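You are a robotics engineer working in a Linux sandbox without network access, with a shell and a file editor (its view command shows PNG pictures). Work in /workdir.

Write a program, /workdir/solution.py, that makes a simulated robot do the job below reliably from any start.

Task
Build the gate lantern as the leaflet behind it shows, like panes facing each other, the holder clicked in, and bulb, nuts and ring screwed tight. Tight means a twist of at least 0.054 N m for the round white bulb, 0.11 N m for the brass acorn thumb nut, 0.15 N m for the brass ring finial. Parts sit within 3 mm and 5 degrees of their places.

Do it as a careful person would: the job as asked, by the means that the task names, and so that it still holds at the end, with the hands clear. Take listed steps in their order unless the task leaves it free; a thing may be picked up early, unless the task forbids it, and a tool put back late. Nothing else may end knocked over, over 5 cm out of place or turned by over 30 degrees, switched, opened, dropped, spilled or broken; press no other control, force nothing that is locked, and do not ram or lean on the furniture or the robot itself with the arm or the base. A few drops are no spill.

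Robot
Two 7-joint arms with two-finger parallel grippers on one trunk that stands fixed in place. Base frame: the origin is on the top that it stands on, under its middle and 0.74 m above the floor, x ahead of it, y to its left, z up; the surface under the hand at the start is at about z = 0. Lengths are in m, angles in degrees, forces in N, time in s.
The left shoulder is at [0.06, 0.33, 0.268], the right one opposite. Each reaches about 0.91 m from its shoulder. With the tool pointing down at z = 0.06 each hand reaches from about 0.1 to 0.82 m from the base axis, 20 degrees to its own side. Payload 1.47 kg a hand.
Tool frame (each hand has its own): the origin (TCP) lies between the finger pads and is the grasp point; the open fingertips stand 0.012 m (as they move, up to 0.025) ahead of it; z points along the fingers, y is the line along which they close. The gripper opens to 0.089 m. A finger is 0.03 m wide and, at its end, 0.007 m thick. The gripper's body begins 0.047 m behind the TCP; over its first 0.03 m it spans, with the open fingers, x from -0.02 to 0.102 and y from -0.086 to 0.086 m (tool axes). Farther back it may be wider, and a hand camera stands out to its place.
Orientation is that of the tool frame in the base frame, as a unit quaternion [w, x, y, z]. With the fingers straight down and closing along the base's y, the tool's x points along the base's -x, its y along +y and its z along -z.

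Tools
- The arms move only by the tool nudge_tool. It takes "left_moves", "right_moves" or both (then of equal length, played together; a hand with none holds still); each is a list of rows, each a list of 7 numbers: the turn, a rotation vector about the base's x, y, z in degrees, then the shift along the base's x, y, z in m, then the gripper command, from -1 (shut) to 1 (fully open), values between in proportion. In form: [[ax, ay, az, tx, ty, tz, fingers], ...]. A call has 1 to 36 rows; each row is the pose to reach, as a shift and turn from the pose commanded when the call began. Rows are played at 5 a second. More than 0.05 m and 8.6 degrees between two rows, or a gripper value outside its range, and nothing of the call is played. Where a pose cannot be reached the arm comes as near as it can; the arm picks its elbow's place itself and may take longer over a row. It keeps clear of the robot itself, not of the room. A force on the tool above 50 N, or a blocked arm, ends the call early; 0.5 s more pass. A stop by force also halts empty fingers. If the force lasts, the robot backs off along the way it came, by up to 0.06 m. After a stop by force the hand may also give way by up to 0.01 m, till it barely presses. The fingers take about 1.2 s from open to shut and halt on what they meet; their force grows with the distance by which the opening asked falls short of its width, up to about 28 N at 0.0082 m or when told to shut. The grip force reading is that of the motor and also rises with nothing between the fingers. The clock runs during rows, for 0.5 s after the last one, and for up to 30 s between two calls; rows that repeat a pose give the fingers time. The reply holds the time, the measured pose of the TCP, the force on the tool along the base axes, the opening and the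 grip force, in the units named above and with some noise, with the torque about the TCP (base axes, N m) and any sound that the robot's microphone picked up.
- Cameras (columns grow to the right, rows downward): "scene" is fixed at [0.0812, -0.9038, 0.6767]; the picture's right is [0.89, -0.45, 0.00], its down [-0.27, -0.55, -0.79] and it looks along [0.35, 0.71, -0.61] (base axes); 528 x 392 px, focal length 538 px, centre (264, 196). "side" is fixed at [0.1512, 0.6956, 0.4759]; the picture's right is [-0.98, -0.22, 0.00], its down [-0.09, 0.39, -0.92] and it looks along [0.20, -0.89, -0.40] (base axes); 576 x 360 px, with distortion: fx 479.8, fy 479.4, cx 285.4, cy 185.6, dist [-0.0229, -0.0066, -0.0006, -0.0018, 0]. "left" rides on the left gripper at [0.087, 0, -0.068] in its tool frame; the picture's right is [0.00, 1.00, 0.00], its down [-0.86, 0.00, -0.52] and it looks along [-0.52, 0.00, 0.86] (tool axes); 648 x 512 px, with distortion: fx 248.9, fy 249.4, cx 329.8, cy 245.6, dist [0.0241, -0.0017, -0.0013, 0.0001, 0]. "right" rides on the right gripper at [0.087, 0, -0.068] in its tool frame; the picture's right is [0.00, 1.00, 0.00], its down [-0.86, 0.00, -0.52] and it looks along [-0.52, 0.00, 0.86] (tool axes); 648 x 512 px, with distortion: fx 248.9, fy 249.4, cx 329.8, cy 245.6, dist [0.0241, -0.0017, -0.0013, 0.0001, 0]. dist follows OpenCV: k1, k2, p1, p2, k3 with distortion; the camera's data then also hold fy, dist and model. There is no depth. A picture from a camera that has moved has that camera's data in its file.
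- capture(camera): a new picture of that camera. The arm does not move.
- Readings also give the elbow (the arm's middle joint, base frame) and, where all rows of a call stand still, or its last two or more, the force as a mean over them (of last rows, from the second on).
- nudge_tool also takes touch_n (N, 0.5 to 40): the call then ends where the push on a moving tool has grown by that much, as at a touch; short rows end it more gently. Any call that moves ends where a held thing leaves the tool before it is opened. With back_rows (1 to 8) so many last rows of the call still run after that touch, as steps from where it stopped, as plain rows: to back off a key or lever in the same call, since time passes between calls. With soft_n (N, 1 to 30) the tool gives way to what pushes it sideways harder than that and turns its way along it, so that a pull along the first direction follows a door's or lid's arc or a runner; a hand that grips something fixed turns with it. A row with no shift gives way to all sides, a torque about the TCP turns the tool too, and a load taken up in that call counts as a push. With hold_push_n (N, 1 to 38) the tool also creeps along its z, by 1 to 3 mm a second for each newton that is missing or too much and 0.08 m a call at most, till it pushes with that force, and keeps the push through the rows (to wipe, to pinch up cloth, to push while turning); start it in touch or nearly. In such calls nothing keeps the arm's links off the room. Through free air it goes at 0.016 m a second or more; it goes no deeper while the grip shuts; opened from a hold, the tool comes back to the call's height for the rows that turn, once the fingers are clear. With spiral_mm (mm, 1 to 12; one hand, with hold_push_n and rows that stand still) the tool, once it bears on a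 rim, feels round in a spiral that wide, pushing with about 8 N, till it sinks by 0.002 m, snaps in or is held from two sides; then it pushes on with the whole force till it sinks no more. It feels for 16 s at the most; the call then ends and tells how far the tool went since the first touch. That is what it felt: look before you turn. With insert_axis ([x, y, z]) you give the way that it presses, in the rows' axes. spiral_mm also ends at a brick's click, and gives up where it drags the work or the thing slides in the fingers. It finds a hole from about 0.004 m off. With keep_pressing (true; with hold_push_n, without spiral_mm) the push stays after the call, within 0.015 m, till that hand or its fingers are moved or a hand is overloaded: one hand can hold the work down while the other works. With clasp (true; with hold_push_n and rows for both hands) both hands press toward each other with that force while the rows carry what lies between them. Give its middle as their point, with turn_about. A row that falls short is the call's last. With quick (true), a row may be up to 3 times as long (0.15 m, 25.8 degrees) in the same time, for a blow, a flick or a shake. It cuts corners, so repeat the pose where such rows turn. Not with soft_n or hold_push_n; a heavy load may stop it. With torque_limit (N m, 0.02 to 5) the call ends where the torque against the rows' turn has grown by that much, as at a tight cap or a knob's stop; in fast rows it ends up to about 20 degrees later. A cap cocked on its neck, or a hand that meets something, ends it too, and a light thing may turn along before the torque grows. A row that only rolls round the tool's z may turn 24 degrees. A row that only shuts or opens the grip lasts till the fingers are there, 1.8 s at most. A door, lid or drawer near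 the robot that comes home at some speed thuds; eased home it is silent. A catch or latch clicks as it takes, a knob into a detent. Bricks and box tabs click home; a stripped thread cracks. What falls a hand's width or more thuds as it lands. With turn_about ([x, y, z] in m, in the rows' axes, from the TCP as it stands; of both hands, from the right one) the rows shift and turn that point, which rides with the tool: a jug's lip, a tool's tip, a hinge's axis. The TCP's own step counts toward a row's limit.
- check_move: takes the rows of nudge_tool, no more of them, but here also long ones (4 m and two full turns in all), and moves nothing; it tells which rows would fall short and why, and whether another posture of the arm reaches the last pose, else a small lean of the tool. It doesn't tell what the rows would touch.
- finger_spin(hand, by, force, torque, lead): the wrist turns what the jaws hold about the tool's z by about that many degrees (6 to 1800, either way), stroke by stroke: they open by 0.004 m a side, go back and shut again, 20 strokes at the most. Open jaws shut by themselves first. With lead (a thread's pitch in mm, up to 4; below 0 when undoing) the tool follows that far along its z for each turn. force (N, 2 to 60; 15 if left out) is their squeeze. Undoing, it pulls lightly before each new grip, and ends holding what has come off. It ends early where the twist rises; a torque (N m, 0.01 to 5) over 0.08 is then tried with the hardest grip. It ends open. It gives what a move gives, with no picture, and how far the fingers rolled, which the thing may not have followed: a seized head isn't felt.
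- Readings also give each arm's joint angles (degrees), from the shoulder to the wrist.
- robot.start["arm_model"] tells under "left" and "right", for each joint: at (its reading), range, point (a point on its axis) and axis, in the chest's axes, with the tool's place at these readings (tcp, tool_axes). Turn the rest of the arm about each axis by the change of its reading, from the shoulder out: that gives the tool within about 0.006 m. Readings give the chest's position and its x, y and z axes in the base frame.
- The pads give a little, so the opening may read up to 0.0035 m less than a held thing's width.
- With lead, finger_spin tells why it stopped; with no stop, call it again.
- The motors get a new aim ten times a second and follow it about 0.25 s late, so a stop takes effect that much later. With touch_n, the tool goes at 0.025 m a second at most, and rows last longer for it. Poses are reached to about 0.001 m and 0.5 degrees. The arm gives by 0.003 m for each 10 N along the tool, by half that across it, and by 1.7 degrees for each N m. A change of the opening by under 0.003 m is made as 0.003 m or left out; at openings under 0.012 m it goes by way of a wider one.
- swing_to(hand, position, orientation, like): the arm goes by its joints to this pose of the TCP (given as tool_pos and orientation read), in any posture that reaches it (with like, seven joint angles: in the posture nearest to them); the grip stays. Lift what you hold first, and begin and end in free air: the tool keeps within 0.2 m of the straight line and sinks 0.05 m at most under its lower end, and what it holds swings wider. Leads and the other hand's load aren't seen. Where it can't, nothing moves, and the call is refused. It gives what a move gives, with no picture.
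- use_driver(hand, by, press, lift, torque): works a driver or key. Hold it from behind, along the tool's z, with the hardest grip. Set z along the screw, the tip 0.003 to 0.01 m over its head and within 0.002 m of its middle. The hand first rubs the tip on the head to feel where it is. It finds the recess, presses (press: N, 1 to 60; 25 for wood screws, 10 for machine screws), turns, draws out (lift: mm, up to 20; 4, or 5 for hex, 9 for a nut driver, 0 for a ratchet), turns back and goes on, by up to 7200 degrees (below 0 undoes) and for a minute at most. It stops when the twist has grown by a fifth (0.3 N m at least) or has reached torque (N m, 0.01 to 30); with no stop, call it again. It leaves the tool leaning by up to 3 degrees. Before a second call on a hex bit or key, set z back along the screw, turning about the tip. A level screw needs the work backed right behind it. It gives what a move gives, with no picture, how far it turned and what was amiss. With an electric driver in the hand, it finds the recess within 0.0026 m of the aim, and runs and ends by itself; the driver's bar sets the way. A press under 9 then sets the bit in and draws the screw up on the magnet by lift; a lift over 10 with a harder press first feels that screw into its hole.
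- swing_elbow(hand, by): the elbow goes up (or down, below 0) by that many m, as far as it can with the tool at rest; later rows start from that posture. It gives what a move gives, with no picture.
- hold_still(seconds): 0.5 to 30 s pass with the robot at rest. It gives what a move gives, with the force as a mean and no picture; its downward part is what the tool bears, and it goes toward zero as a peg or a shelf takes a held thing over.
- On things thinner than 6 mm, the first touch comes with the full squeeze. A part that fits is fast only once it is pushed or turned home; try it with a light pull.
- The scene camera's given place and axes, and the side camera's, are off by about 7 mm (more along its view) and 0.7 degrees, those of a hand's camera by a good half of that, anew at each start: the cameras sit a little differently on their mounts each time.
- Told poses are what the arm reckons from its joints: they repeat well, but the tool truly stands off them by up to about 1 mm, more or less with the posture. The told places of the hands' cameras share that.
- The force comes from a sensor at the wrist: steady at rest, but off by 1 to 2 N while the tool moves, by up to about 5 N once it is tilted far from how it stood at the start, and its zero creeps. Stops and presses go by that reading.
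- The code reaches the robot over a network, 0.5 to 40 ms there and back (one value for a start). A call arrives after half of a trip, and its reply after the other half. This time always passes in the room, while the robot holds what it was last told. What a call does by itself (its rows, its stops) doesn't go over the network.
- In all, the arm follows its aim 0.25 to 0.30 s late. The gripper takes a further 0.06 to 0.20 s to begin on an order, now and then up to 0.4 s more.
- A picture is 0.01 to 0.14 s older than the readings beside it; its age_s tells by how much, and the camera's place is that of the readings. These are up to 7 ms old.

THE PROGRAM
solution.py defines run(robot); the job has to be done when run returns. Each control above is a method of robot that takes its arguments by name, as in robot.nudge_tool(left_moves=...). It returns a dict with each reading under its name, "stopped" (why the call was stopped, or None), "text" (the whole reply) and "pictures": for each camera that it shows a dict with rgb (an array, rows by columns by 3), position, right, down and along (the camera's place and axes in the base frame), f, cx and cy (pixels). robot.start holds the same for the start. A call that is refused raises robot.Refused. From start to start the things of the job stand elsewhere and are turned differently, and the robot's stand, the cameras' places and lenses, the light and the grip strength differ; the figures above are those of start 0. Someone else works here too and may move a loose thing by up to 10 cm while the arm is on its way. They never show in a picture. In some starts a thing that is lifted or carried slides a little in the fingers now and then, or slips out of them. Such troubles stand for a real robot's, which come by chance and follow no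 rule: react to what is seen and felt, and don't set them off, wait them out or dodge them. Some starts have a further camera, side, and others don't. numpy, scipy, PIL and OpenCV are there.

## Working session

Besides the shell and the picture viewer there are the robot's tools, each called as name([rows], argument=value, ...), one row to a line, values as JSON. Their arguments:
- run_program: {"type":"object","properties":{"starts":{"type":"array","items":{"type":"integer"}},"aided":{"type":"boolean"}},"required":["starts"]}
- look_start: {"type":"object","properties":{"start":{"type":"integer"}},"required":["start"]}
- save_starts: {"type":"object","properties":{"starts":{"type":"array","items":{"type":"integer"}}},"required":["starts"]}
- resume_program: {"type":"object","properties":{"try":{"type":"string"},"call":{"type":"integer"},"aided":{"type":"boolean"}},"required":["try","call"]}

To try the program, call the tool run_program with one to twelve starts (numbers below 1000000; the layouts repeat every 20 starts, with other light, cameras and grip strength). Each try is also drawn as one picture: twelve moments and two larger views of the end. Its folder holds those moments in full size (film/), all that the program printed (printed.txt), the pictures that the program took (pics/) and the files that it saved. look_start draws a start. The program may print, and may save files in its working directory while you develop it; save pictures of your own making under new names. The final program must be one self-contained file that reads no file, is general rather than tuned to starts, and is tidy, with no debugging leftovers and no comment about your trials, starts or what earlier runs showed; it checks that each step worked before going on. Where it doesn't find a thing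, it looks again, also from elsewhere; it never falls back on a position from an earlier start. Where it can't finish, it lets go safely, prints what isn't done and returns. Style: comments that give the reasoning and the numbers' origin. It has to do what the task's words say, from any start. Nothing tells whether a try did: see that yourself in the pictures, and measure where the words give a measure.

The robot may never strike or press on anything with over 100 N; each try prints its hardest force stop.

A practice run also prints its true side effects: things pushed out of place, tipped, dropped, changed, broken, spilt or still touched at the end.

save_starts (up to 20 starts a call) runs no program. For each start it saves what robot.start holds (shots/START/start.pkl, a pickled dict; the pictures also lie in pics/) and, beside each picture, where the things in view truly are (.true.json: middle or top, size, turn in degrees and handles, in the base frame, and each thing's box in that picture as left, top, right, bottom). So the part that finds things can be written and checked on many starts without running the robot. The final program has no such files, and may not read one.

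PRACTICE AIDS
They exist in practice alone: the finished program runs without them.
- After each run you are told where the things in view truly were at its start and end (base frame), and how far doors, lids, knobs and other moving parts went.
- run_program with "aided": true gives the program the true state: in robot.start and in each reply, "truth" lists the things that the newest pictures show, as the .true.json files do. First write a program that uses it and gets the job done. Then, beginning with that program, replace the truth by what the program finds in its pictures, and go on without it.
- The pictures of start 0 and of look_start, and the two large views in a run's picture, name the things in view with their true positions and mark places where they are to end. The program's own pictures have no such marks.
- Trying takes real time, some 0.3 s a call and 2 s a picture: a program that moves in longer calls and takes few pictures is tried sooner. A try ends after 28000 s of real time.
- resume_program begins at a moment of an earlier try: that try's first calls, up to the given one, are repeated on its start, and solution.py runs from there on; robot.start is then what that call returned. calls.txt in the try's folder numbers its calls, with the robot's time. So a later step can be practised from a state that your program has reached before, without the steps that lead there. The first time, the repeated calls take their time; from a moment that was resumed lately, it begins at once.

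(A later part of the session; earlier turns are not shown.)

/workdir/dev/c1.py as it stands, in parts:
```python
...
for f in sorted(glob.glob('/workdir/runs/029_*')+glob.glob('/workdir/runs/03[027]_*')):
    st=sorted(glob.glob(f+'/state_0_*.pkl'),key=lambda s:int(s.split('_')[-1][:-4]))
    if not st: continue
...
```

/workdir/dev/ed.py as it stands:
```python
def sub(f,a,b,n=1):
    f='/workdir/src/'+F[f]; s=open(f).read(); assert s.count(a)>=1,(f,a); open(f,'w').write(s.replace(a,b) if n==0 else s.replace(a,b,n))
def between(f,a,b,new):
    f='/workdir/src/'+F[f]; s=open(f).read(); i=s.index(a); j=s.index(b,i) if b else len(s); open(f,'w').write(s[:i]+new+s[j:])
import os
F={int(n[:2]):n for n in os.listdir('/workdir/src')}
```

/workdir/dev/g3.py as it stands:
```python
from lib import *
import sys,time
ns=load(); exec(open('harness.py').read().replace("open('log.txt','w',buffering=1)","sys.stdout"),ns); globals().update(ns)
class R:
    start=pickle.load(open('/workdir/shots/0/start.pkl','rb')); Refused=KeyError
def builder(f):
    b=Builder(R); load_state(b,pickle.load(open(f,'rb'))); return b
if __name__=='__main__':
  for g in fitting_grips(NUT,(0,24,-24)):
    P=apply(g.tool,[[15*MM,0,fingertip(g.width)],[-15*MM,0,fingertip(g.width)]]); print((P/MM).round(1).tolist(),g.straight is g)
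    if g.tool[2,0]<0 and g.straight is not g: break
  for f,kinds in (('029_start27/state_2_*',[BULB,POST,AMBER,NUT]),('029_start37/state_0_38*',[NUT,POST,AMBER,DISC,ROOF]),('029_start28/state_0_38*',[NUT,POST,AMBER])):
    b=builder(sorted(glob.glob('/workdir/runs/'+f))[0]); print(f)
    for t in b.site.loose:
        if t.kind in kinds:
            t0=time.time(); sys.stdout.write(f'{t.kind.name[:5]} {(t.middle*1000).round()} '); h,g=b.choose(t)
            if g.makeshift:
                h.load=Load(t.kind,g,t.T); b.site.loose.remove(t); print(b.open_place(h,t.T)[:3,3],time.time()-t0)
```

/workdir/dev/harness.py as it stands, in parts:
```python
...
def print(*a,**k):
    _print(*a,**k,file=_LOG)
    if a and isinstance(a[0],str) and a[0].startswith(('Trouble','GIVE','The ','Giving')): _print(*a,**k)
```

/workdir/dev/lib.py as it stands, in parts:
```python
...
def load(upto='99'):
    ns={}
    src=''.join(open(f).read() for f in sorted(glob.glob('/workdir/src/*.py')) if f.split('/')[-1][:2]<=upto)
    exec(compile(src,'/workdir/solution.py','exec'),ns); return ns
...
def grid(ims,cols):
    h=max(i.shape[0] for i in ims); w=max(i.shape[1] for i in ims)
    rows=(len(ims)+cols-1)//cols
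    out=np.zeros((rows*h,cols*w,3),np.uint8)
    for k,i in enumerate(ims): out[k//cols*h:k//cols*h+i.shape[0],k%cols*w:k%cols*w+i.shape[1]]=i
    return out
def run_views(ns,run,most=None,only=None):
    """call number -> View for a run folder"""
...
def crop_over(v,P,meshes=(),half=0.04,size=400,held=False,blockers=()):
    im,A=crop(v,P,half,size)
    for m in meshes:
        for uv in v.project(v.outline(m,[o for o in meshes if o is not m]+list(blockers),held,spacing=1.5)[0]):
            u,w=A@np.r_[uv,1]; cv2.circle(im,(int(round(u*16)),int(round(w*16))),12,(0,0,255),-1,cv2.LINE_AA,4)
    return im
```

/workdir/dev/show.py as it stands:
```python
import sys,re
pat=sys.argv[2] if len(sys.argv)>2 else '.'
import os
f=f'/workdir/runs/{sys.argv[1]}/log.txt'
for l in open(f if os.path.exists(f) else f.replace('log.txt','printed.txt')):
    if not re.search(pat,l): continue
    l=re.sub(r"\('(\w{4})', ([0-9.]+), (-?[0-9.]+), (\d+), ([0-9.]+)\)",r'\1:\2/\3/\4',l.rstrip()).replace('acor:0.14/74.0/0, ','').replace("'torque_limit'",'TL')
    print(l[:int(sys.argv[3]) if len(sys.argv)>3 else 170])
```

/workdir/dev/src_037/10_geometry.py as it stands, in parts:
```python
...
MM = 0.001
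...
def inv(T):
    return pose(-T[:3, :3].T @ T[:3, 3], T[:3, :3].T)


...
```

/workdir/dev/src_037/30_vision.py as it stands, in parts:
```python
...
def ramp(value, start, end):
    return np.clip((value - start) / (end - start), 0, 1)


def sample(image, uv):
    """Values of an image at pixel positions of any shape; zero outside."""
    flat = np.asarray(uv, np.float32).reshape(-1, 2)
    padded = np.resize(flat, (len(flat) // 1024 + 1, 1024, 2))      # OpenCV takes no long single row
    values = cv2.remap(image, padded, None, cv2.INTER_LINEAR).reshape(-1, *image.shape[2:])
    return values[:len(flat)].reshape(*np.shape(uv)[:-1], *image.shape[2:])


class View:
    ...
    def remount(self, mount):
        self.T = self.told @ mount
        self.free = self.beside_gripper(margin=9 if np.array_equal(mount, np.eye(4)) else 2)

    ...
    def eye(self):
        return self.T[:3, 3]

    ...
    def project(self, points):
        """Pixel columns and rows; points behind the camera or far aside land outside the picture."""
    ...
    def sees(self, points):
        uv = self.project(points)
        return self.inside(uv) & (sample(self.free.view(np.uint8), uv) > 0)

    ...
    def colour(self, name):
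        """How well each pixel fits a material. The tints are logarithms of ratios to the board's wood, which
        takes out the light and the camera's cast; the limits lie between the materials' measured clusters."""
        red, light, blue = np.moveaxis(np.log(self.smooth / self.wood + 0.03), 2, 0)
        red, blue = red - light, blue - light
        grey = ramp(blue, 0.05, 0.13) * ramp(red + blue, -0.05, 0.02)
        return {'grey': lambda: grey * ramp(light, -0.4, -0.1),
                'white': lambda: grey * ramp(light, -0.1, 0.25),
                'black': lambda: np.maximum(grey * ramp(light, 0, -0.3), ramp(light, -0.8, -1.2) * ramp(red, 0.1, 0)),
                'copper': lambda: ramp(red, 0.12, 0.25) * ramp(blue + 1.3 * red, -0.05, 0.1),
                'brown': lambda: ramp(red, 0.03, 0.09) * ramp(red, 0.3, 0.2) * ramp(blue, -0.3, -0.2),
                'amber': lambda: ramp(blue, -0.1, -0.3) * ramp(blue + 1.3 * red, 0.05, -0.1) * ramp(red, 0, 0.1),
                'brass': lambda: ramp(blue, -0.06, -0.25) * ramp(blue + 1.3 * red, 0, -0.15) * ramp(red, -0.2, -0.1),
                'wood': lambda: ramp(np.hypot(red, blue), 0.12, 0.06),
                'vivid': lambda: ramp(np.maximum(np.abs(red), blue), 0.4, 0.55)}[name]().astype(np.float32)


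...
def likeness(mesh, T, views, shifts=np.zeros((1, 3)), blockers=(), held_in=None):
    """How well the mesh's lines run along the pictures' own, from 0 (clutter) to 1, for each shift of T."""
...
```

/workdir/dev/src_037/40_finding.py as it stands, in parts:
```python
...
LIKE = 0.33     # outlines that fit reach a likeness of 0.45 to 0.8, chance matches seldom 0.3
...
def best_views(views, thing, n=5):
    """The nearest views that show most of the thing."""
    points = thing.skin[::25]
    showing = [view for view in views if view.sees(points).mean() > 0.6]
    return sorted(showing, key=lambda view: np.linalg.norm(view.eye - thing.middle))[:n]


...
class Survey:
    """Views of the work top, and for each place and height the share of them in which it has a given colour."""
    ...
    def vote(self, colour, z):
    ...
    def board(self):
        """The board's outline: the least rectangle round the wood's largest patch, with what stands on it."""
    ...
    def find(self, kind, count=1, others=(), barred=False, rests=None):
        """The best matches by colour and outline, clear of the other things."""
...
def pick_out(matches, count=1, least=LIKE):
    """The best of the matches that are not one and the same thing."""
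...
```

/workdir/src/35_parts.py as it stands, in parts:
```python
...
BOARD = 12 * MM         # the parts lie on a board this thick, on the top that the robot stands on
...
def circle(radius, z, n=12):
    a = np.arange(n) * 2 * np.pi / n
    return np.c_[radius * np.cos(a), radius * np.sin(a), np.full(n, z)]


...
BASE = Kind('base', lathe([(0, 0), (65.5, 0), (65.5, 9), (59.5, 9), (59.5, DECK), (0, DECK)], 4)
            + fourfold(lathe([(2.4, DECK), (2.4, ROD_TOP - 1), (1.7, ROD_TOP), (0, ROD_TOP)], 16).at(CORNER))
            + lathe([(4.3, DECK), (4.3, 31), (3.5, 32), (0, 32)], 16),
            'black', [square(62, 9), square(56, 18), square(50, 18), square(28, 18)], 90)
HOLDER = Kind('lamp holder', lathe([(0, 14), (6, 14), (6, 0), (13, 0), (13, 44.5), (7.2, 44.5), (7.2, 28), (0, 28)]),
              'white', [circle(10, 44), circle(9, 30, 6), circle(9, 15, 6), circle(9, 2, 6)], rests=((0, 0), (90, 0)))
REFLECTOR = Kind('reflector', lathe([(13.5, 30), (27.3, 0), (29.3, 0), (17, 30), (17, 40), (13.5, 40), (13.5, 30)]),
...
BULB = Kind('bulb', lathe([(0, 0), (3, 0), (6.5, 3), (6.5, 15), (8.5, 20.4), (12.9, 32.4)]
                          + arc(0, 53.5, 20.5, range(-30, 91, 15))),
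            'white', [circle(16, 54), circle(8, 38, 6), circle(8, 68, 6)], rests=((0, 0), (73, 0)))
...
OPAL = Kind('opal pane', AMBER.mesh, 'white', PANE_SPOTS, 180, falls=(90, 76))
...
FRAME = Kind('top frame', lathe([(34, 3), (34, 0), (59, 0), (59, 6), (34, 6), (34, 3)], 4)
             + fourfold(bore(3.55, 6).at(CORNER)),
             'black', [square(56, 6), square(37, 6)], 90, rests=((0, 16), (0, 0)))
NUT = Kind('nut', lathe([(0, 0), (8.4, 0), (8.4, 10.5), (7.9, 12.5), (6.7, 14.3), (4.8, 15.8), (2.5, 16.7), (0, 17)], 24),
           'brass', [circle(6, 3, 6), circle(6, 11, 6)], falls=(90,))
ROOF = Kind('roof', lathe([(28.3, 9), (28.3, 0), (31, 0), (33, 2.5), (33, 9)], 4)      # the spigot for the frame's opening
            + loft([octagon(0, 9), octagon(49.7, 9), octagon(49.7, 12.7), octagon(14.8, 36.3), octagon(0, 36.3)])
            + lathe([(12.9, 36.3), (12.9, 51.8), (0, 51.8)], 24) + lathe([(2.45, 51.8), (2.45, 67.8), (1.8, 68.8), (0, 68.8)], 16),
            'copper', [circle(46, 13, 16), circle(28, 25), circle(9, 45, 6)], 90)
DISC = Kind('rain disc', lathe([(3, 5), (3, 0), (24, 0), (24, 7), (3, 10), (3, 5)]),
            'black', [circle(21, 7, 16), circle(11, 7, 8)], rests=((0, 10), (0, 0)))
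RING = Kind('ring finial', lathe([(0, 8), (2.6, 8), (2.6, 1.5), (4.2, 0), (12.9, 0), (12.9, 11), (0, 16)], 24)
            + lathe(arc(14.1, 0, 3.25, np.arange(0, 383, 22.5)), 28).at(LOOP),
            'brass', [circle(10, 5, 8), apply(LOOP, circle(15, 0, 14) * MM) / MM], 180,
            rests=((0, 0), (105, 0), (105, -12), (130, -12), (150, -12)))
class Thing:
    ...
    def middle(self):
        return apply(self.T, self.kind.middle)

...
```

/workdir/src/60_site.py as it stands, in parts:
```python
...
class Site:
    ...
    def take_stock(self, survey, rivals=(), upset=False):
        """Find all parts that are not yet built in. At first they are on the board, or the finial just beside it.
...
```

```bash
cd /workdir/dev && cat > /tmp/e.py <<'EOF'
from ed import *
sub(30,"""                'white': lambda: grey * ramp(light, -0.1, 0.25),
""","""                'white': lambda: np.maximum(grey * ramp(light, -0.1, 0.25), glaring),
""")
sub(30,"""        return {'grey'""","""        glaring = ramp(light, 0.3, 0.45) * ramp(blue, 0.02, 0.08) * ramp(red, -0.28, -0.22)     # red is clipped first
        return {'grey'""")
sub(35,"[circle(10, 44), circle(9, 30, 6)","[circle(10, 44, 20), circle(9, 30, 6)")
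EOF
PYTHONPATH=.:$PYTHONPATH python /tmp/e.py
cat > m3.py <<'EOF'
"""initial survey regression against saved states"""
from g3 import *
import os
for f in sorted(sum((glob.glob('/workdir/runs/'+p) for p in sys.argv[1:]),[])):
    st=sorted(glob.glob(f+'/state_0_*.pkl'),key=lambda s:int(s.split('_')[-1][:-4]))
    if not st: continue
    run=f.split('/')[-1]; ref=builder(st[0]).site
    V=run_views(ns,run,18); views=list(V.values()); t0=time.process_time()
    for v in views: v.m=inv(v.told)@v.T
    first=views[:10]
    for v in first: v.remount(np.eye(4))
    base=pick_out(Survey(first).find(BASE),least=LIKE/2)
    for v in first: v.remount(v.m)
    s=Survey(views); site=Site(s,ref.lantern.T)
    import io,contextlib
    with contextlib.redirect_stdout(io.StringIO()): site.take_stock(s)
    bad=[]
    for t in ref.loose:
        d=min([np.linalg.norm(t.middle-u.middle) for u in site.loose if u.kind is t.kind] or [9])
        if d>2*MM: bad.append((t.kind.name,round(d/MM,1)))
    print(run,'base',[(round(np.linalg.norm(b.T[:2,3]-ref.lantern.T[:2,3])/MM,1),round(float(b.merit),2)) for b in base],len(site.loose),bad,{t.kind.name[:4]:round(float(t.merit),2) for t in site.loose if t.kind in (HOLDER,BULB,OPAL,RING)},round(time.process_time()-t0),flush=True)
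EOF
(timeout 570 python m3.py '037_*' '030_*' > /tmp/a.txt 2>&1 &  timeout 570 python m3.py '032_*' '029_*' > /tmp/b.txt 2>&1; wait); cat /tmp/a.txt /tmp/b.txt | sed 's/np.float64//g'
```

```text
  stock [('top ', 0.49), ('post', 0.67), ('post', 0.65), ('post', 0.63), ('post', 0.61), ('ambe', 0.74), ('ambe', 0.65), ('bulb', 0.7), ('opal', 0.72), ('opal', 0.66), ('lamp', 0.72), ('refl', 0.61), ('ring', 0.46, 'lying'), ('nut', 0.77), ('nut', 0.72), ('nut', 0.47)]
030_start21 base [((3.1), 0.41)] 16 [('roof', 9000.0), ('rain disc', 9000.0), ('ring finial', (7.0)), ('nut', (16.7)), ('nut', (64.8))] {'bulb': 0.7, 'opal': 0.66, 'lamp': 0.72, 'ring': 0.46} 26
  stock [('top ', 0.75), ('roof', 0.66), ('post', 0.68), ('post', 0.67), ('post', 0.63), ('post', 0.62), ('rain', 0.76), ('ambe', 0.7), ('ambe', 0.7), ('bulb', 0.72), ('opal', 0.67), ('opal', 0.62), ('lamp', 0.74), ('refl', 0.67), ('ring', 0.57, 'lying'), ('nut', 0.79), ('nut', 0.76), ('nut', 0.74), ('nut', 0.72)]
030_start22 base [((2.8), 0.55)] 19 [] {'bulb': 0.72, 'opal': 0.62, 'lamp': 0.74, 'ring': 0.57} 21
  stock [('top ', 0.77), ('roof', 0.65), ('post', 0.69), ('post', 0.68), ('post', 0.63), ('post', 0.62), ('rain', 0.8), ('ambe', 0.82), ('ambe', 0.73), ('bulb', 0.7), ('opal', 0.77), ('opal', 0.59), ('lamp', 0.71), ('refl', 0.66), ('ring', 0.51, 'lying'), ('nut', 0.79), ('nut', 0.77), ('nut', 0.77), ('nut', 0.76)]
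030_start23 base [((1.3), 0.64)] 19 [] {'bulb': 0.7, 'opal': 0.59, 'lamp': 0.71, 'ring': 0.51} 21
  stock [('top ', 0.78), ('roof', 0.6), ('post', 0.66), ('post', 0.64), ('post', 0.62), ('post', 0.59), ('rain', 0.73), ('ambe', 0.73), ('ambe', 0.69), ('bulb', 0.82, 'lying'), ('opal', 0.67), ('opal', 0.56), ('lamp', 0.74), ('refl', 0.71), ('ring', 0.49, 'lying'), ('nut', 0.7), ('nut', 0.68), ('nut', 0.68), ('nut', 0.66)]
030_start27 base [((4.7), 0.59)] 19 [] {'bulb': 0.82, 'opal': 0.56, 'lamp': 0.74, 'ring': 0.49} 21
  stock [('top ', 0.73), ('roof', 0.65), ('post', 0.71), ('post', 0.7), ('post', 0.66), ('post', 0.65), ('rain', 0.76), ('ambe', 0.72), ('ambe', 0.59), ('bulb', 0.66), ('opal', 0.65), ('opal', 0.59), ('lamp', 0.75), ('refl', 0.67), ('ring', 0.55, 'lying'), ('nut', 0.72), ('nut', 0.68), ('nut', 0.67), ('nut', 0.67)]
030_start28 base [((0.9), 0.67)] 19 [] {'bulb': 0.66, 'opal': 0.59, 'lamp': 0.75, 'ring': 0.55} 21
  stock [('top ', 0.73), ('roof', 0.6), ('post', 0.61), ('post', 0.61), ('post', 0.59), ('post', 0.57), ('rain', 0.73), ('ambe', 0.72), ('ambe', 0.67), ('bulb', 0.66), ('opal', 0.71), ('opal', 0.57), ('lamp', 0.68), ('refl', 0.67), ('ring', 0.47, 'lying'), ('nut', 0.72), ('nut', 0.71), ('nut', 0.7), ('nut', 0.67)]
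030_start29 base [((2.4), 0.59)] 19 [] {'bulb': 0.66, 'opal': 0.57, 'lamp': 0.68, 'ring': 0.47} 19
  stock [('top ', 0.74), ('roof', 0.61), ('post', 0.6), ('post', 0.6), ('post', 0.58), ('post', 0.54), ('rain', 0.74), ('ambe', 0.72), ('ambe', 0.65), ('bulb', 0.67), ('opal', 0.7), ('opal', 0.68), ('lamp', 0.68, 'lying'), ('refl', 0.66), ('ring', 0.55, 'lying'), ('nut', 0.77), ('nut', 0.73), ('nut', 0.72), ('nut', 0.72)]
030_start32 base [((1.7), 0.6)] 19 [('ring finial', (4.5))] {'bulb': 0.67, 'opal': 0.68, 'lamp': 0.68, 'ring': 0.55} 21
  stock [('top ', 0.67), ('roof', 0.55), ('post', 0.57), ('post', 0.57), ('post', 0.56), ('post', 0.55), ('rain', 0.69), ('ambe', 0.72), ('ambe', 0.71), ('bulb', 0.64), ('opal', 0.74), ('opal', 0.59), ('lamp', 0.71, 'lying'), ('refl', 0.62), ('ring', 0.49, 'lying'), ('nut', 0.69), ('nut', 0.66), ('nut', 0.65), ('nut', 0.62)]
030_start36 base [((3.4), 0.53)] 19 [] {'bulb': 0.64, 'opal': 0.59, 'lamp': 0.71, 'ring': 0.49} 20
  stock [('top ', 0.69), ('roof', 0.61), ('post', 0.6), ('post', 0.55), ('post', 0.54), ('post', 0.53), ('rain', 0.73), ('ambe', 0.74), ('ambe', 0.66), ('bulb', 0.64), ('opal', 0.68), ('opal', 0.51), ('lamp', 0.68, 'lying'), ('refl', 0.58), ('ring', 0.53, 'lying'), ('nut', 0.71), ('nut', 0.68), ('nut', 0.68), ('nut', 0.67)]
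030_start37 base [((4.3), 0.53)] 19 [] {'bulb': 0.64, 'opal': 0.51, 'lamp': 0.68, 'ring': 0.53} 20
  stock [('top ', 0.67), ('roof', 0.63), ('post', 0.67), ('post', 0.61), ('post', 0.6), ('post', 0.6), ('rain', 0.66), ('ambe', 0.75), ('ambe', 0.7), ('bulb', 0.7), ('opal', 0.73), ('opal', 0.59), ('lamp', 0.73, 'lying'), ('refl', 0.54), ('ring', 0.42, 'lying'), ('nut', 0.64), ('nut', 0.63), ('nut', 0.59), ('nut', 0.57)]
030_start39 base [((2.8), 0.6)] 19 [] {'bulb': 0.7, 'opal': 0.59, 'lamp': 0.73, 'ring': 0.42} 22
  stock [('top ', 0.76), ('roof', 0.6), ('post', 0.68), ('post', 0.67), ('post', 0.64), ('post', 0.62), ('rain', 0.75), ('ambe', 0.72), ('ambe', 0.67), ('bulb', 0.7), ('opal', 0.74), ('opal', 0.66), ('lamp', 0.69), ('refl', 0.68), ('ring', 0.44, 'lying'), ('nut', 0.75), ('nut', 0.75), ('nut', 0.74), ('nut', 0.71)]
037_start49 base [((1.0), 0.57)] 19 [] {'bulb': 0.7, 'opal': 0.66, 'lamp': 0.69, 'ring': 0.44} 21
  stock [('top ', 0.77), ('roof', 0.62), ('post', 0.62), ('post', 0.6), ('post', 0.59), ('post', 0.56), ('rain', 0.79), ('ambe', 0.7), ('ambe', 0.69), ('bulb', 0.68), ('opal', 0.68), ('opal', 0.59), ('lamp', 0.73), ('refl', 0.69), ('ring', 0.6, 'lying'), ('nut', 0.75), ('nut', 0.73), ('nut', 0.72), ('nut', 0.7)]
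037_start54 base [((2.3), 0.49)] 19 [] {'bulb': 0.68, 'opal': 0.59, 'lamp': 0.73, 'ring': 0.6} 22
  stock [('top ', 0.73), ('roof', 0.59), ('post', 0.64), ('post', 0.61), ('post', 0.61), ('post', 0.54), ('rain', 0.73), ('ambe', 0.69), ('ambe', 0.69), ('bulb', 0.62), ('opal', 0.67), ('opal', 0.52), ('lamp', 0.67), ('refl', 0.63), ('ring', 0.55, 'lying'), ('nut', 0.74), ('nut', 0.74), ('nut', 0.68), ('nut', 0.65)]
037_start55 base [((4.4), 0.57)] 19 [] {'bulb': 0.62, 'opal': 0.52, 'lamp': 0.67, 'ring': 0.55} 22
  stock [('top ', 0.77), ('roof', 0.63), ('post', 0.66), ('post', 0.6), ('post', 0.6), ('post', 0.58), ('rain', 0.79), ('ambe', 0.71), ('ambe', 0.68), ('bulb', 0.68), ('opal', 0.77), ('opal', 0.61), ('lamp', 0.77, 'lying'), ('refl', 0.71), ('ring', 0.57, 'lying'), ('nut', 0.77), ('nut', 0.77), ('nut', 0.76), ('nut', 0.74)]
037_start56 base [((2.5), 0.58)] 19 [] {'bulb': 0.68, 'opal': 0.61, 'lamp': 0.77, 'ring': 0.57} 22
  stock [('top ', 0.7), ('roof', 0.62), ('post', 0.59), ('post', 0.59), ('post', 0.58), ('post', 0.53), ('rain', 0.76), ('ambe', 0.75), ('ambe', 0.69), ('bulb', 0.66), ('opal', 0.79), ('opal', 0.59), ('lamp', 0.56), ('refl', 0.63), ('ring', 0.49, 'lying'), ('nut', 0.59), ('nut', 0.59), ('nut', 0.58), ('nut', 0.56)]
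037_start60 base [((5.2), 0.54)] 19 [] {'bulb': 0.66, 'opal': 0.59, 'lamp': 0.56, 'ring': 0.49} 21
  stock [('top ', 0.75), ('roof', 0.67), ('post', 0.66), ('post', 0.62), ('post', 0.59), ('post', 0.58), ('rain', 0.77), ('ambe', 0.8), ('ambe', 0.7), ('bulb', 0.64), ('opal', 0.82), ('opal', 0.6), ('lamp', 0.67), ('refl', 0.56), ('ring', 0.48, 'lying'), ('nut', 0.79), ('nut', 0.79), ('nut', 0.77), ('nut', 0.75)]
037_start63 base [((0.6), 0.71)] 19 [] {'bulb': 0.64, 'opal': 0.6, 'lamp': 0.67, 'ring': 0.48} 22
  stock [('top ', 0.75), ('roof', 0.63), ('post', 0.66), ('post', 0.65), ('post', 0.62), ('post', 0.61), ('rain', 0.76), ('ambe', 0.78), ('ambe', 0.72), ('bulb', 0.71, 'lying'), ('opal', 0.83), ('opal', 0.66), ('lamp', 0.68, 'lying'), ('refl', 0.64), ('ring', 0.5, 'lying'), ('nut', 0.74), ('nut', 0.72), ('nut', 0.72), ('nut', 0.71)]
037_start66 base [((3.0), 0.58)] 19 [] {'bulb': 0.71, 'opal': 0.66, 'lamp': 0.68, 'ring': 0.5} 22
  stock [('top ', 0.75), ('roof', 0.59), ('post', 0.71), ('post', 0.69), ('post', 0.66), ('post', 0.65), ('rain', 0.76), ('ambe', 0.72), ('ambe', 0.7), ('bulb', 0.84, 'lying'), ('opal', 0.73), ('opal', 0.62), ('lamp', 0.77), ('refl', 0.74), ('ring', 0.51, 'lying'), ('nut', 0.72), ('nut', 0.71), ('nut', 0.7), ('nut', 0.67)]
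037_start67 base [((1.4), 0.67)] 19 [] {'bulb': 0.84, 'opal': 0.62, 'lamp': 0.77, 'ring': 0.51} 23
  stock [('top ', 0.73), ('roof', 0.63), ('post', 0.65), ('post', 0.63), ('post', 0.62), ('post', 0.59), ('rain', 0.7), ('ambe', 0.73), ('ambe', 0.69), ('bulb', 0.69), ('opal', 0.73), ('opal', 0.53), ('lamp', 0.71, 'lying'), ('refl', 0.58), ('ring', 0.56, 'lying'), ('nut', 0.77), ('nut', 0.75), ('nut', 0.73), ('nut', 0.72)]
037_start72 base [((6.6), 0.57)] 19 [] {'bulb': 0.69, 'opal': 0.53, 'lamp': 0.71, 'ring': 0.56} 19
  stock [('top ', 0.75), ('roof', 0.61), ('post', 0.65), ('post', 0.64), ('post', 0.64), ('post', 0.58), ('rain', 0.76), ('ambe', 0.73), ('ambe', 0.7), ('bulb', 0.81, 'lying'), ('opal', 0.68), ('opal', 0.56), ('lamp', 0.73), ('refl', 0.71), ('ring', 0.51, 'lying'), ('nut', 0.66), ('nut', 0.66), ('nut', 0.66), ('nut', 0.65)]
029_start27 base [((1.9), 0.56)] 19 [] {'bulb': 0.81, 'opal': 0.56, 'lamp': 0.73, 'ring': 0.51} 22
  stock [('top ', 0.74), ('roof', 0.65), ('post', 0.72), ('post', 0.71), ('post', 0.67), ('post', 0.66), ('rain', 0.76), ('ambe', 0.73), ('ambe', 0.36), ('bulb', 0.69), ('opal', 0.64), ('opal', 0.57), ('lamp', 0.77), ('refl', 0.7), ('ring', 0.52, 'lying'), ('nut', 0.73), ('nut', 0.71), ('nut', 0.7), ('nut', 0.68)]
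029_start28 base [((3.6), 0.44)] 19 [('amber pane', (10.7))] {'bulb': 0.69, 'opal': 0.57, 'lamp': 0.77, 'ring': 0.52} 23
  stock [('top ', 0.73), ('roof', 0.61), ('post', 0.7), ('post', 0.7), ('post', 0.69), ('post', 0.65), ('rain', 0.76), ('ambe', 0.76), ('ambe', 0.74), ('bulb', 0.66, 'lying'), ('opal', 0.77), ('opal', 0.61), ('lamp', 0.76, 'lying'), ('refl', 0.54), ('ring', 0.49, 'lying'), ('nut', 0.75), ('nut', 0.72), ('nut', 0.71), ('nut', 0.69)]
029_start31 base [((1.6), 0.72)] 19 [] {'bulb': 0.66, 'opal': 0.61, 'lamp': 0.76, 'ring': 0.49} 22
  stock [('top ', 0.69), ('roof', 0.62), ('post', 0.6), ('post', 0.57), ('post', 0.56), ('post', 0.54), ('rain', 0.72), ('ambe', 0.75), ('ambe', 0.68), ('bulb', 0.63), ('opal', 0.66), ('opal', 0.51), ('lamp', 0.68, 'lying'), ('refl', 0.63), ('ring', 0.54, 'lying'), ('nut', 0.72), ('nut', 0.72), ('nut', 0.71), ('nut', 0.68)]
029_start37 base [((1.4), 0.45)] 19 [] {'bulb': 0.63, 'opal': 0.51, 'lamp': 0.68, 'ring': 0.54} 21
  stock [('top ', 0.52), ('roof', 0.43), ('post', 0.67), ('post', 0.64), ('post', 0.62), ('post', 0.61), ('rain', 0.38), ('ambe', 0.73), ('ambe', 0.64), ('bulb', 0.74), ('opal', 0.69), ('opal', 0.65), ('lamp', 0.67), ('refl', 0.64), ('ring', 0.49, 'lying'), ('nut', 0.68), ('nut', 0.67), ('nut', 0.4)]
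032_start41 base [((3.6), 0.6)] 18 [('rain disc', (24.2)), ('ring finial', (5.8)), ('nut', (74.9)), ('nut', (21.4))] {'bulb': 0.74, 'opal': 0.65, 'lamp': 0.67, 'ring': 0.49} 23
  stock [('top ', 0.74), ('roof', 0.66), ('post', 0.63), ('post', 0.62), ('post', 0.6), ('post', 0.54), ('rain', 0.79), ('ambe', 0.75), ('ambe', 0.72), ('bulb', 0.66), ('opal', 0.66), ('opal', 0.6), ('lamp', 0.69), ('refl', 0.63), ('ring', 0.55, 'lying'), ('nut', 0.75), ('nut', 0.75), ('nut', 0.73), ('nut', 0.73)]
032_start42 base [((5.0), 0.57)] 19 [] {'bulb': 0.66, 'opal': 0.6, 'lamp': 0.69, 'ring': 0.55} 20
  stock [('top ', 0.61), ('roof', 0.61), ('post', 0.68), ('post', 0.66), ('post', 0.66), ('post', 0.62), ('rain', 0.38), ('ambe', 0.75), ('ambe', 0.75), ('bulb', 0.69), ('opal', 0.77), ('opal', 0.64), ('lamp', 0.7), ('refl', 0.65), ('ring', 0.39, 'lying'), ('nut', 0.69), ('nut', 0.44)]
032_start44 base [((3.6), 0.55)] 17 [('rain disc', (23.5)), ('ring finial', (6.5)), ('nut', (15.5)), ('nut', (47.3)), ('nut', (111.0))] {'bulb': 0.69, 'opal': 0.64, 'lamp': 0.7, 'ring': 0.39} 25
  stock [('top ', 0.71), ('roof', 0.64), ('post', 0.6), ('post', 0.6), ('post', 0.59), ('post', 0.58), ('rain', 0.76), ('ambe', 0.7), ('ambe', 0.65), ('bulb', 0.68), ('opal', 0.68), ('opal', 0.66), ('lamp', 0.71), ('refl', 0.62), ('ring', 0.59, 'lying'), ('nut', 0.69), ('nut', 0.68), ('nut', 0.67), ('nut', 0.66)]
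032_start45 base [((2.8), 0.54)] 19 [] {'bulb': 0.68, 'opal': 0.66, 'lamp': 0.71, 'ring': 0.59} 19
  stock [('top ', 0.71), ('roof', 0.61), ('post', 0.64), ('post', 0.6), ('post', 0.58), ('post', 0.55), ('rain', 0.74), ('ambe', 0.65), ('ambe', 0.4), ('bulb', 0.67), ('opal', 0.6), ('opal', 0.54), ('lamp', 0.75), ('refl', 0.64), ('ring', 0.53, 'lying'), ('nut', 0.71), ('nut', 0.69), ('nut', 0.68), ('nut', 0.61)]
032_start48 base [((2.3), 0.5)] 19 [('amber pane', (7.4))] {'bulb': 0.67, 'opal': 0.54, 'lamp': 0.75, 'ring': 0.53} 21
  stock [('top ', 0.73), ('roof', 0.62), ('post', 0.65), ('post', 0.64), ('post', 0.63), ('post', 0.6), ('rain', 0.75), ('ambe', 0.74), ('ambe', 0.67), ('bulb', 0.67), ('opal', 0.73), ('opal', 0.67), ('lamp', 0.75, 'lying'), ('refl', 0.68), ('ring', 0.58, 'lying'), ('nut', 0.8), ('nut', 0.73), ('nut', 0.72), ('nut', 0.71)]
032_start52 base [((1.6), 0.6)] 19 [] {'bulb': 0.67, 'opal': 0.67, 'lamp': 0.75, 'ring': 0.58} 22
  stock [('top ', 0.77), ('roof', 0.6), ('post', 0.68), ('post', 0.66), ('post', 0.66), ('post', 0.6), ('rain', 0.76), ('ambe', 0.74), ('ambe', 0.73), ('bulb', 0.7), ('opal', 0.78), ('opal', 0.64), ('lamp', 0.68), ('refl', 0.68), ('ring', 0.52, 'lying'), ('nut', 0.74), ('nut', 0.72), ('nut', 0.72), ('nut', 0.68)]
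032_start53 base [((2.0), 0.55)] 19 [] {'bulb': 0.7, 'opal': 0.64, 'lamp': 0.68, 'ring': 0.52} 22
  stock [('top ', 0.71), ('roof', 0.62), ('post', 0.59), ('post', 0.58), ('post', 0.57), ('post', 0.55), ('rain', 0.75), ('ambe', 0.71), ('ambe', 0.6), ('bulb', 0.63), ('opal', 0.62), ('opal', 0.55), ('lamp', 0.67, 'lying'), ('refl', 0.63), ('ring', 0.55, 'lying'), ('nut', 0.74), ('nut', 0.73), ('nut', 0.71), ('nut', 0.7)]
032_start57 base [((0.8), 0.66)] 19 [] {'bulb': 0.63, 'opal': 0.55, 'lamp': 0.67, 'ring': 0.55} 22
  stock [('top ', 0.75), ('roof', 0.64), ('post', 0.67), ('post', 0.67), ('post', 0.66), ('post', 0.61), ('rain', 0.75), ('ambe', 0.75), ('ambe', 0.71), ('bulb', 0.62), ('opal', 0.7), ('opal', 0.64), ('lamp', 0.69), ('refl', 0.64), ('ring', 0.48, 'lying'), ('nut', 0.75), ('nut', 0.74), ('nut', 0.7), ('nut', 0.68)]
032_start58 base [((1.6), 0.47)] 19 [] {'bulb': 0.62, 'opal': 0.64, 'lamp': 0.69, 'ring': 0.48} 21
  stock [('top ', 0.69), ('roof', 0.63), ('post', 0.63), ('post', 0.62), ('post', 0.57), ('post', 0.55), ('rain', 0.69), ('ambe', 0.72), ('ambe', 0.7), ('bulb', 0.68), ('opal', 0.72), ('opal', 0.61), ('lamp', 0.63, 'lying'), ('refl', 0.45), ('ring', 0.4, 'lying'), ('nut', 0.62), ('nut', 0.6), ('nut', 0.58), ('nut', 0.57)]
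032_start59 base [((3.1), 0.63)] 19 [] {'bulb': 0.68, 'opal': 0.61, 'lamp': 0.63, 'ring': 0.4} 21
```

```bash
cd /workdir && for r in 032_start41 032_start44 030_start21; do grep -m3 -E "mount|Trouble|STATE" runs/$r/log.txt | cut -c1-150; done; for r in 029_start28 032_start48; do grep -m1 stock runs/$r/log.txt | grep -o "('ambe[^)]*)"; done; python dev/show.py 032_start48 "SEAT [78] |seen" | grep -A1 SEAT
```

```text
left mount [3.79 2.37 9.71] [-0.25 -0.08 -0.11] 0.14490450381151201 0.5683739532609737
right mount [-0.91  0.74 -2.82] [ 0.21 -0.11 -0.04] 0.17958564617319173 0.72818375121023
STATE 0_40 at call 40
left mount [ 2.2  -2.78  4.65] [0.12 0.33 0.13] 0.12929753360038537 0.5534264107550703
right mount [ 0.3  -5.46  6.48] [0.6  0.19 0.11] 0.11978084437275612 0.7410316792833982
STATE 0_39 at call 39
left mount [-0.68 -0.5  -7.44] [0.07 0.02 0.01] 0.1229913164317493 0.4028581064516934
right mount [-0.76 -0.18 -7.02] [ 0.   -0.19 -0.1 ] 0.17035599204455018 0.7349242587147805
STATE 0_39 at call 39
('ambe', 0.73)
('ambe', 0.66)
('ambe', 0.65)
('ambe', 0.62)
== SEAT 7 amber pane
  seen [ 1.1  1.2 -0. ] [ 0.  -0.   0.4] 0.77
== SEAT 8 amber pane
  seen [ 0.6  1.5 -0. ] [-0.   0.  -0.2] 0.77
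```

```bash
cd /workdir/dev && cat > /tmp/t.py <<'EOF'
from g3 import *
import os
for run in ('032_start41','032_start44','030_start21','032_start48','029_start28'):
    L=pickle.load(open(f'/workdir/runs/{run}/looks.pkl','rb'))
    fs=sorted((os.path.basename(f) for f in glob.glob(f'/workdir/runs/{run}/pics/*.json') if not os.path.basename(f).startswith('000') and 'true' not in f and ('left' in f or 'right' in f)),key=lambda f:int(f.split('_')[0]))
    print(run,len(L),len(fs),[l['hand'][0] for l in L[:18]],fs[:2],[f.split('_')[1][0] for f in fs[:18]])
EOF
PYTHONPATH=.:$PYTHONPATH python /tmp/t.py | tr -d "'"
```

```text
032_start41 81 81 [r, r, r, r, r, l, l, l, l, l, l, l, l, l, r, r, r, r] [005_right.json, 007_right.json] [r, r, r, r, r, l, l, l, l, l, l, l, l, l, r, r, r, r]
032_start44 99 99 [r, r, r, r, r, l, l, l, l, l, l, l, l, l, r, r, r, r] [005_right.json, 007_right.json] [r, r, r, r, r, l, l, l, l, l, l, l, l, l, r, r, r, r]
030_start21 182 182 [r, r, r, r, r, l, l, l, l, l, l, l, l, l, r, r, r, r] [005_right.json, 007_right.json] [r, r, r, r, r, l, l, l, l, l, l, l, l, l, r, r, r, r]
032_start48 87 87 [r, r, r, r, r, l, l, l, l, l, l, l, l, l, r, r, r, r] [005_right.json, 007_right.json] [r, r, r, r, r, l, l, l, l, l, l, l, l, l, r, r, r, r]
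029_start28 188 188 [r, r, r, r, r, r, r, r, r, l, l, l, l, l, l, l, l, l] [005_right.json, 007_right.json] [r, r, r, r, r, r, r, r, r, l, l, l, l, l, l, l, l, l]
```

```bash
cd /workdir/dev && sed -i "s/^    print(run,'base'/    ns['print'](run,'base'/; s/^import os/import os,builtins; ns['print_']=ns['print']/" m3.py && cat > /tmp/t.py <<'EOF'
from g3 import *
ims=[]
for run in ('032_start41','032_start44','030_start21'):
    f='/workdir/runs/'+run
    st=sorted(glob.glob(f+'/state_0_*.pkl'),key=lambda s:int(s.split('_')[-1][:-4])); ref=builder(st[0]).site
    views=list(run_views(ns,run,18).values()); s=Survey(views); site=Site(s,ref.lantern.T)
    print(run,site.board[:3,3].round(3),site.half.round(3),ref.board[:3,3].round(3),ref.half.round(3),views[0].wood,views[5].wood,[likeness(BASE.mesh,ref.lantern.T,[v])[0].round(2) for v in views])
    ims.append(cv2.cvtColor((s.vote('wood',BOARD)[::-1,::-1]*255).astype(np.uint8),cv2.COLOR_GRAY2BGR))
    ims.append(cv2.resize(views[2].raw[...,::-1],(348,275)))
cv2.imwrite('../v/a.png',grid(ims,2))
EOF
PYTHONPATH=.:$PYTHONPATH python /tmp/t.py | sed 's/np.float[0-9]*//g'
```

```text
032_start41 [0.32  0.044 0.012] [0.158 0.26 ] [0.32  0.044 0.012] [0.158 0.26 ] [134.3101   112.19155   93.548454] [130.81987  112.61533   86.336235] [(0.69), (0.0), (0.71), (0.77), (0.71), (0.5), (0.0), (0.66), (0.7), (0.72), (0.61), (0.69), (0.66), (0.66), (0.71), (0.76), (0.73), (0.73)]
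032_start44 [0.37  0.037 0.012] [0.158 0.269] [0.37  0.037 0.012] [0.158 0.269] [134.91928  111.040115  93.44357 ] [143.8919   123.591835  93.01789 ] [(0.71), (0.0), (0.71), (0.82), (0.72), (0.65), (0.0), (0.7), (0.53), (0.71), (0.6), (0.59), (0.64), (0.57), (0.74), (0.75), (0.71), (0.71)]
030_start21 [0.32  0.044 0.012] [0.158 0.26 ] [0.32  0.044 0.012] [0.158 0.26 ] [139.71185 117.64548 101.61444] [153.22891 125.58772  94.23266] [(0.62), (0.83), (0.67), (0.71), (0.68), (0.5), (0.0), (0.63), (0.7), (0.7), (0.66), (0.67), (0.69), (0.6), (0.71), (0.74), (0.71), (0.72)]
```

View /workdir/v/a.png

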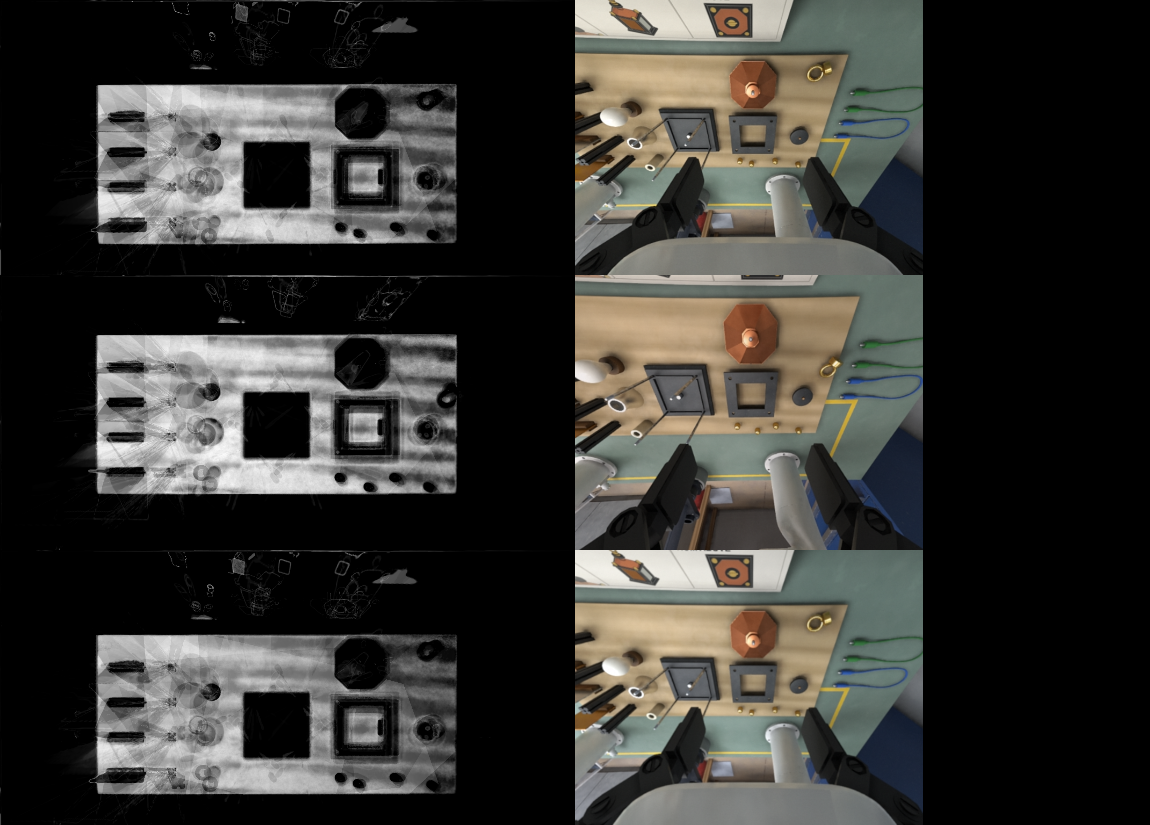

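```bash
cd /workdir/dev && cat > /tmp/t.py <<'EOF'
from g3 import *
ims=[]
for run in ('032_start41',):
    f='/workdir/runs/'+run
    st=sorted(glob.glob(f+'/state_0_*.pkl'),key=lambda s:int(s.split('_')[-1][:-4])); ref=builder(st[0]).site
    views=list(run_views(ns,run,18).values()); s=Survey(views); site=Site(s,ref.lantern.T)
    for t in ref.loose:
        if t.kind in (DISC,NUT,ROOF,FRAME):
            vs=best_views(views,t); print(t.kind.name,t.middle.round(3),[(views.index(v),round(float(likeness(t.kind.mesh,t.T,[v])[0]),2)) for v in vs])
    for i in (0,1,2,3,4): 
        t=[t for t in ref.loose if t.kind is DISC][0]; ims.append(crop_over(views[i],t.middle,[t.mesh],0.05,230))
cv2.imwrite('../v/a.png',grid(ims,5))
EOF
PYTHONPATH=.:$PYTHONPATH python /tmp/t.py | sed 's/np.float[0-9]*//g'; grep -m1 stock ../runs/032_start41/log.txt; head -12 ../runs/032_start41/log.txt | cut -c1-150; ls -la ../runs/032_start41/pics | head -20
```

```text
top frame [ 0.295 -0.22   0.031] [(12, 0.71), (17, 0.75), (10, 0.72), (15, 0.73), (1, 0.78)]
roof [ 0.42  -0.217  0.046] [(15, 0.42), (2, 0.38), (13, 0.57), (10, 0.63), (1, 0.45)]
rain disc [ 0.291 -0.345  0.027] [(1, 0.85), (0, 0.72), (17, 0.76), (2, 0.77), (10, 0.72)]
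nut [ 0.196 -0.29   0.021] [(1, 0.46), (17, 0.66), (12, 0.74), (15, 0.62), (13, 0.4)]
nut [ 0.183 -0.216  0.021] [(17, 0.68), (10, 0.75), (1, 0.53), (12, 0.72), (13, 0.33)]
nut [ 0.196 -0.18   0.021] [(14, 0.65), (17, 0.69), (10, 0.6), (12, 0.71), (1, 0.64)]
nut [ 0.181 -0.364  0.02 ] [(1, 0.34), (12, 0.59), (0, 0.28), (15, 0.58), (2, 0.31)]
  stock [('top ', 0.52), ('roof', 0.43), ('post', 0.67), ('post', 0.64), ('post', 0.62), ('post', 0.61), ('rain', 0.69), ('ambe', 0.73), ('ambe', 0.64), ('bulb', 0.74), ('opal', 0.69), ('opal', 0.62), ('lamp', 0.42), ('refl', 0.64), ('ring', 0.59), ('nut', 0.7), ('nut', 0.68), ('nut', 0.67), ('nut', 0.65)]
   [1] t=5.2 nudge l 23  p=[299.8, 470.2, 299.6] F=[0.0, -0.1, -0.1] Mz=0.01 w=88.9/0.0 j=[11, -47, -28, 139, -20, 86, -7] ez=0.50 
   [2] t=10.3 nudge r 23  p=[399.8, -400.3, 260.1] F=[0.2, -0.2, 0.8] Mz=0.0 w=88.9/0.1 j=[-6, -25, -5, 136, -2, 69, -10] ez=0.56 
   [3] capture right
   [4] t=13.3 nudge r 12  p=[249.0, -279.5, 259.8] F=[-0.1, -0.2, -0.5] Mz=0.0 w=88.9/0.1 j=[23, -61, -5, 155, -5, 85, -69] ez=0.46 
   [5] capture right
   [6] t=16.3 nudge r 12  p=[400.9, -220.3, 260.1] F=[0.4, 0.0, -0.5] Mz=0.01 w=88.9/0.2 j=[1, -24, 15, 134, 6, 69, 12] ez=0.56 
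   [7] capture right
   [8] t=19.2 nudge r 12  p=[449.9, -120.2, 261.0] F=[-0.1, 0.2, -0.2] Mz=0.0 w=88.9/0.0 j=[15, -6, 13, 118, 1, 68, -63] ez=0.56 
   [9] capture right
   [10] t=22.2 nudge r 12  p=[398.6, -19.7, 260.4] F=[0.0, 0.2, 0.0] Mz=0.0 w=88.9/0.1 j=[17, -3, 25, 115, 1, 68, 42] ez=0.56 
   [11] capture right
   [12] t=25.8 nudge r 11  p=[300.4, -469.4, 300.2] F=[0.5, 0.0, -0.1] Mz=0.0 w=88.9/0.1 j=[-2, -43, -20, 139, -14, 83, -15] ez=0.52 
total 34044
drwxr-xr-x 2 agent agent   4096 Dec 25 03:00 .
drwxr-xr-x 4 agent agent   4096 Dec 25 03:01 ..
-rw-r--r-- 1 agent agent    273 Jan  1  1970 000_left.json
-rw-r--r-- 1 agent agent 410093 Jan  1  1970 000_left.png
-rw-r--r-- 1 agent agent    273 Jan  1  1970 000_right.json
-rw-r--r-- 1 agent agent 409681 Jan  1  1970 000_right.png
-rw-r--r-- 1 agent agent    198 Jan  1  1970 000_scene.json
-rw-r--r-- 1 agent agent 310732 Jan  1  1970 000_scene.png
-rw-r--r-- 1 agent agent    277 Jan  1  1970 000_side.json
-rw-r--r-- 1 agent agent 325317 Jan  1  1970 000_side.png
-rw-r--r-- 1 agent agent    278 Jan  1  1970 005_right.json
-rw-r--r-- 1 agent agent 404992 Jan  1  1970 005_right.png
-rw-r--r-- 1 agent agent    275 Jan  1  1970 007_right.json
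-rw-r--r-- 1 agent agent 394756 Jan  1  1970 007_right.png
-rw-r--r-- 1 agent agent    280 Jan  1  1970 010_right.json
-rw-r--r-- 1 agent agent 414559 Jan  1  1970 010_right.png
-rw-r--r-- 1 agent agent    278 Jan  1  1970 012_right.json
-rw-r--r-- 1 agent agent 429710 Jan  1  1970 012_right.png
-rw-r--r-- 1 agent agent    276 Jan  1  1970 015_right.json
```

```bash
cd /workdir/dev && cat > w1.py <<'EOF'
from g3 import *
out=[]
for f in sorted(sum((glob.glob('/workdir/runs/'+p) for p in sys.argv[1:]),[])):
    st=sorted(glob.glob(f+'/state_0_*.pkl'),key=lambda s:int(s.split('_')[-1][:-4]))
    if not st: continue
    run=f.split('/')[-1]; ref=builder(st[0]).site
    views=list(run_views(ns,run,18).values()); c=ref.lantern.T[:3,3]
    line=f'{run} half {ref.half.round(3)}'
    for h in ('right','left'):
        own=[v for v in views if v.hand==h]; line+=f' | {h[0]}'
        for name,pts in (('R',[(0.07,-0.38),(0.09,-0.25),(-0.06,-0.34),(0.06,-0.26)]),('M',[(0.12,0),(0.1,0.03),(0.12,-0.04),(-0.085,0)]),('L',[(0.06,0.25),(0,0.25),(-0.06,0.25),(0.12,0.25)]),('mat',[(-0.16,-0.1),(-0.16,0.1),(0.19,0),(0.19,-0.2)])):
            P=np.array([[c[0]+x,c[1]+y,BOARD] for x,y in pts]); S=[sample(v.smooth,v.project(P[v.sees(P)]))/v.wood for v in own if v.sees(P).any()]
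            if S:
                r,l,b=np.median(np.log(np.concatenate(S)+0.03),0); line+=f' {name} {r-l:+.2f} {b-l:+.2f}'
    ns['_print'](line)
EOF
python w1.py '030_start2[12]' '032_start4*' '037_start[56]*'
```

```text
030_start21 half [0.158 0.26 ] | r R -0.05 -0.07 M -0.05 -0.11 L -0.04 -0.10 mat -0.30 +0.08 | l R -0.02 -0.00 M -0.00 -0.01 L +0.02 -0.00 mat -0.26 +0.20
030_start22 half [0.159 0.36 ] | r R +0.00 -0.01 M -0.01 -0.01 L -0.00 -0.04 mat -0.26 +0.17 | l R -0.01 -0.03 M -0.01 -0.03 L +0.03 -0.04 mat -0.26 +0.19
032_start41 half [0.158 0.26 ] | r R -0.04 -0.06 M -0.04 -0.08 L -0.02 -0.12 mat -0.28 +0.11 | l R -0.02 -0.00 M +0.01 -0.02 L +0.00 -0.00 mat -0.28 +0.19
032_start42 half [0.159 0.359] | r R +0.00 +0.01 M -0.01 -0.01 L -0.01 -0.03 mat -0.24 +0.18 | l R -0.00 -0.02 M -0.01 -0.01 L +0.04 +0.00 mat -0.28 +0.20
032_start44 half [0.158 0.269] | r R -0.03 -0.08 M -0.04 -0.07 L -0.03 -0.10 mat -0.30 +0.11 | l R -0.01 -0.05 M -0.01 -0.01 L +0.01 -0.01 mat -0.23 +0.20
032_start45 half [0.159 0.359] | r R -0.04 -0.04 M -0.03 -0.03 L -0.03 -0.05 mat -0.29 +0.15 | l R +0.00 -0.01 M -0.01 -0.02 L +0.02 +0.02 mat -0.25 +0.21
032_start48 half [0.159 0.357] | r R -0.05 +0.04 M -0.03 -0.04 L -0.03 -0.07 mat -0.27 +0.14 | l R -0.00 -0.00 M -0.01 -0.00 L -0.00 -0.02 mat -0.28 +0.18
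037_start54 half [0.159 0.359] | r R -0.09 +0.01 M -0.02 -0.03 L -0.01 -0.07 mat -0.27 +0.13 | l R -0.15 -0.12 M -0.02 +0.02 L -0.01 -0.00 mat -0.27 +0.20
037_start55 half [0.158 0.356] | r R -0.10 -0.05 M -0.05 -0.06 L -0.03 -0.08 mat -0.30 +0.10 | l R -0.03 +0.08 M -0.01 +0.01 L +0.00 -0.01 mat -0.28 +0.19
037_start56 half [0.159 0.359] | r R -0.03 -0.01 M -0.02 -0.07 L -0.02 -0.08 mat -0.27 +0.13 | l R -0.04 +0.07 M -0.00 -0.02 L +0.00 -0.01 mat -0.26 +0.20
037_start60 half [0.159 0.36 ] | r R -0.05 +0.09 M +0.00 -0.04 L -0.07 +0.03 mat -0.27 +0.15 | l R -0.17 +0.08 M -0.02 -0.02 L -0.01 +0.02 mat -0.29 +0.19
037_start63 half [0.159 0.359] | r R -0.00 +0.02 M -0.00 -0.01 L -0.07 +0.06 mat -0.27 +0.17 | l R +0.00 +0.04 M -0.01 -0.01 L +0.00 +0.03 mat -0.28 +0.18
037_start66 half [0.159 0.359] | r R -0.01 -0.06 M -0.03 -0.07 L -0.04 -0.04 mat -0.29 +0.14 | l R -0.01 -0.04 M -0.02 -0.03 L -0.01 -0.01 mat -0.30 +0.17
037_start67 half [0.159 0.359] | r R -0.02 -0.02 M -0.01 -0.03 L +0.01 -0.08 mat -0.24 +0.17 | l R -0.01 -0.02 M -0.01 +0.01 L -0.01 -0.00 mat -0.29 +0.19
```

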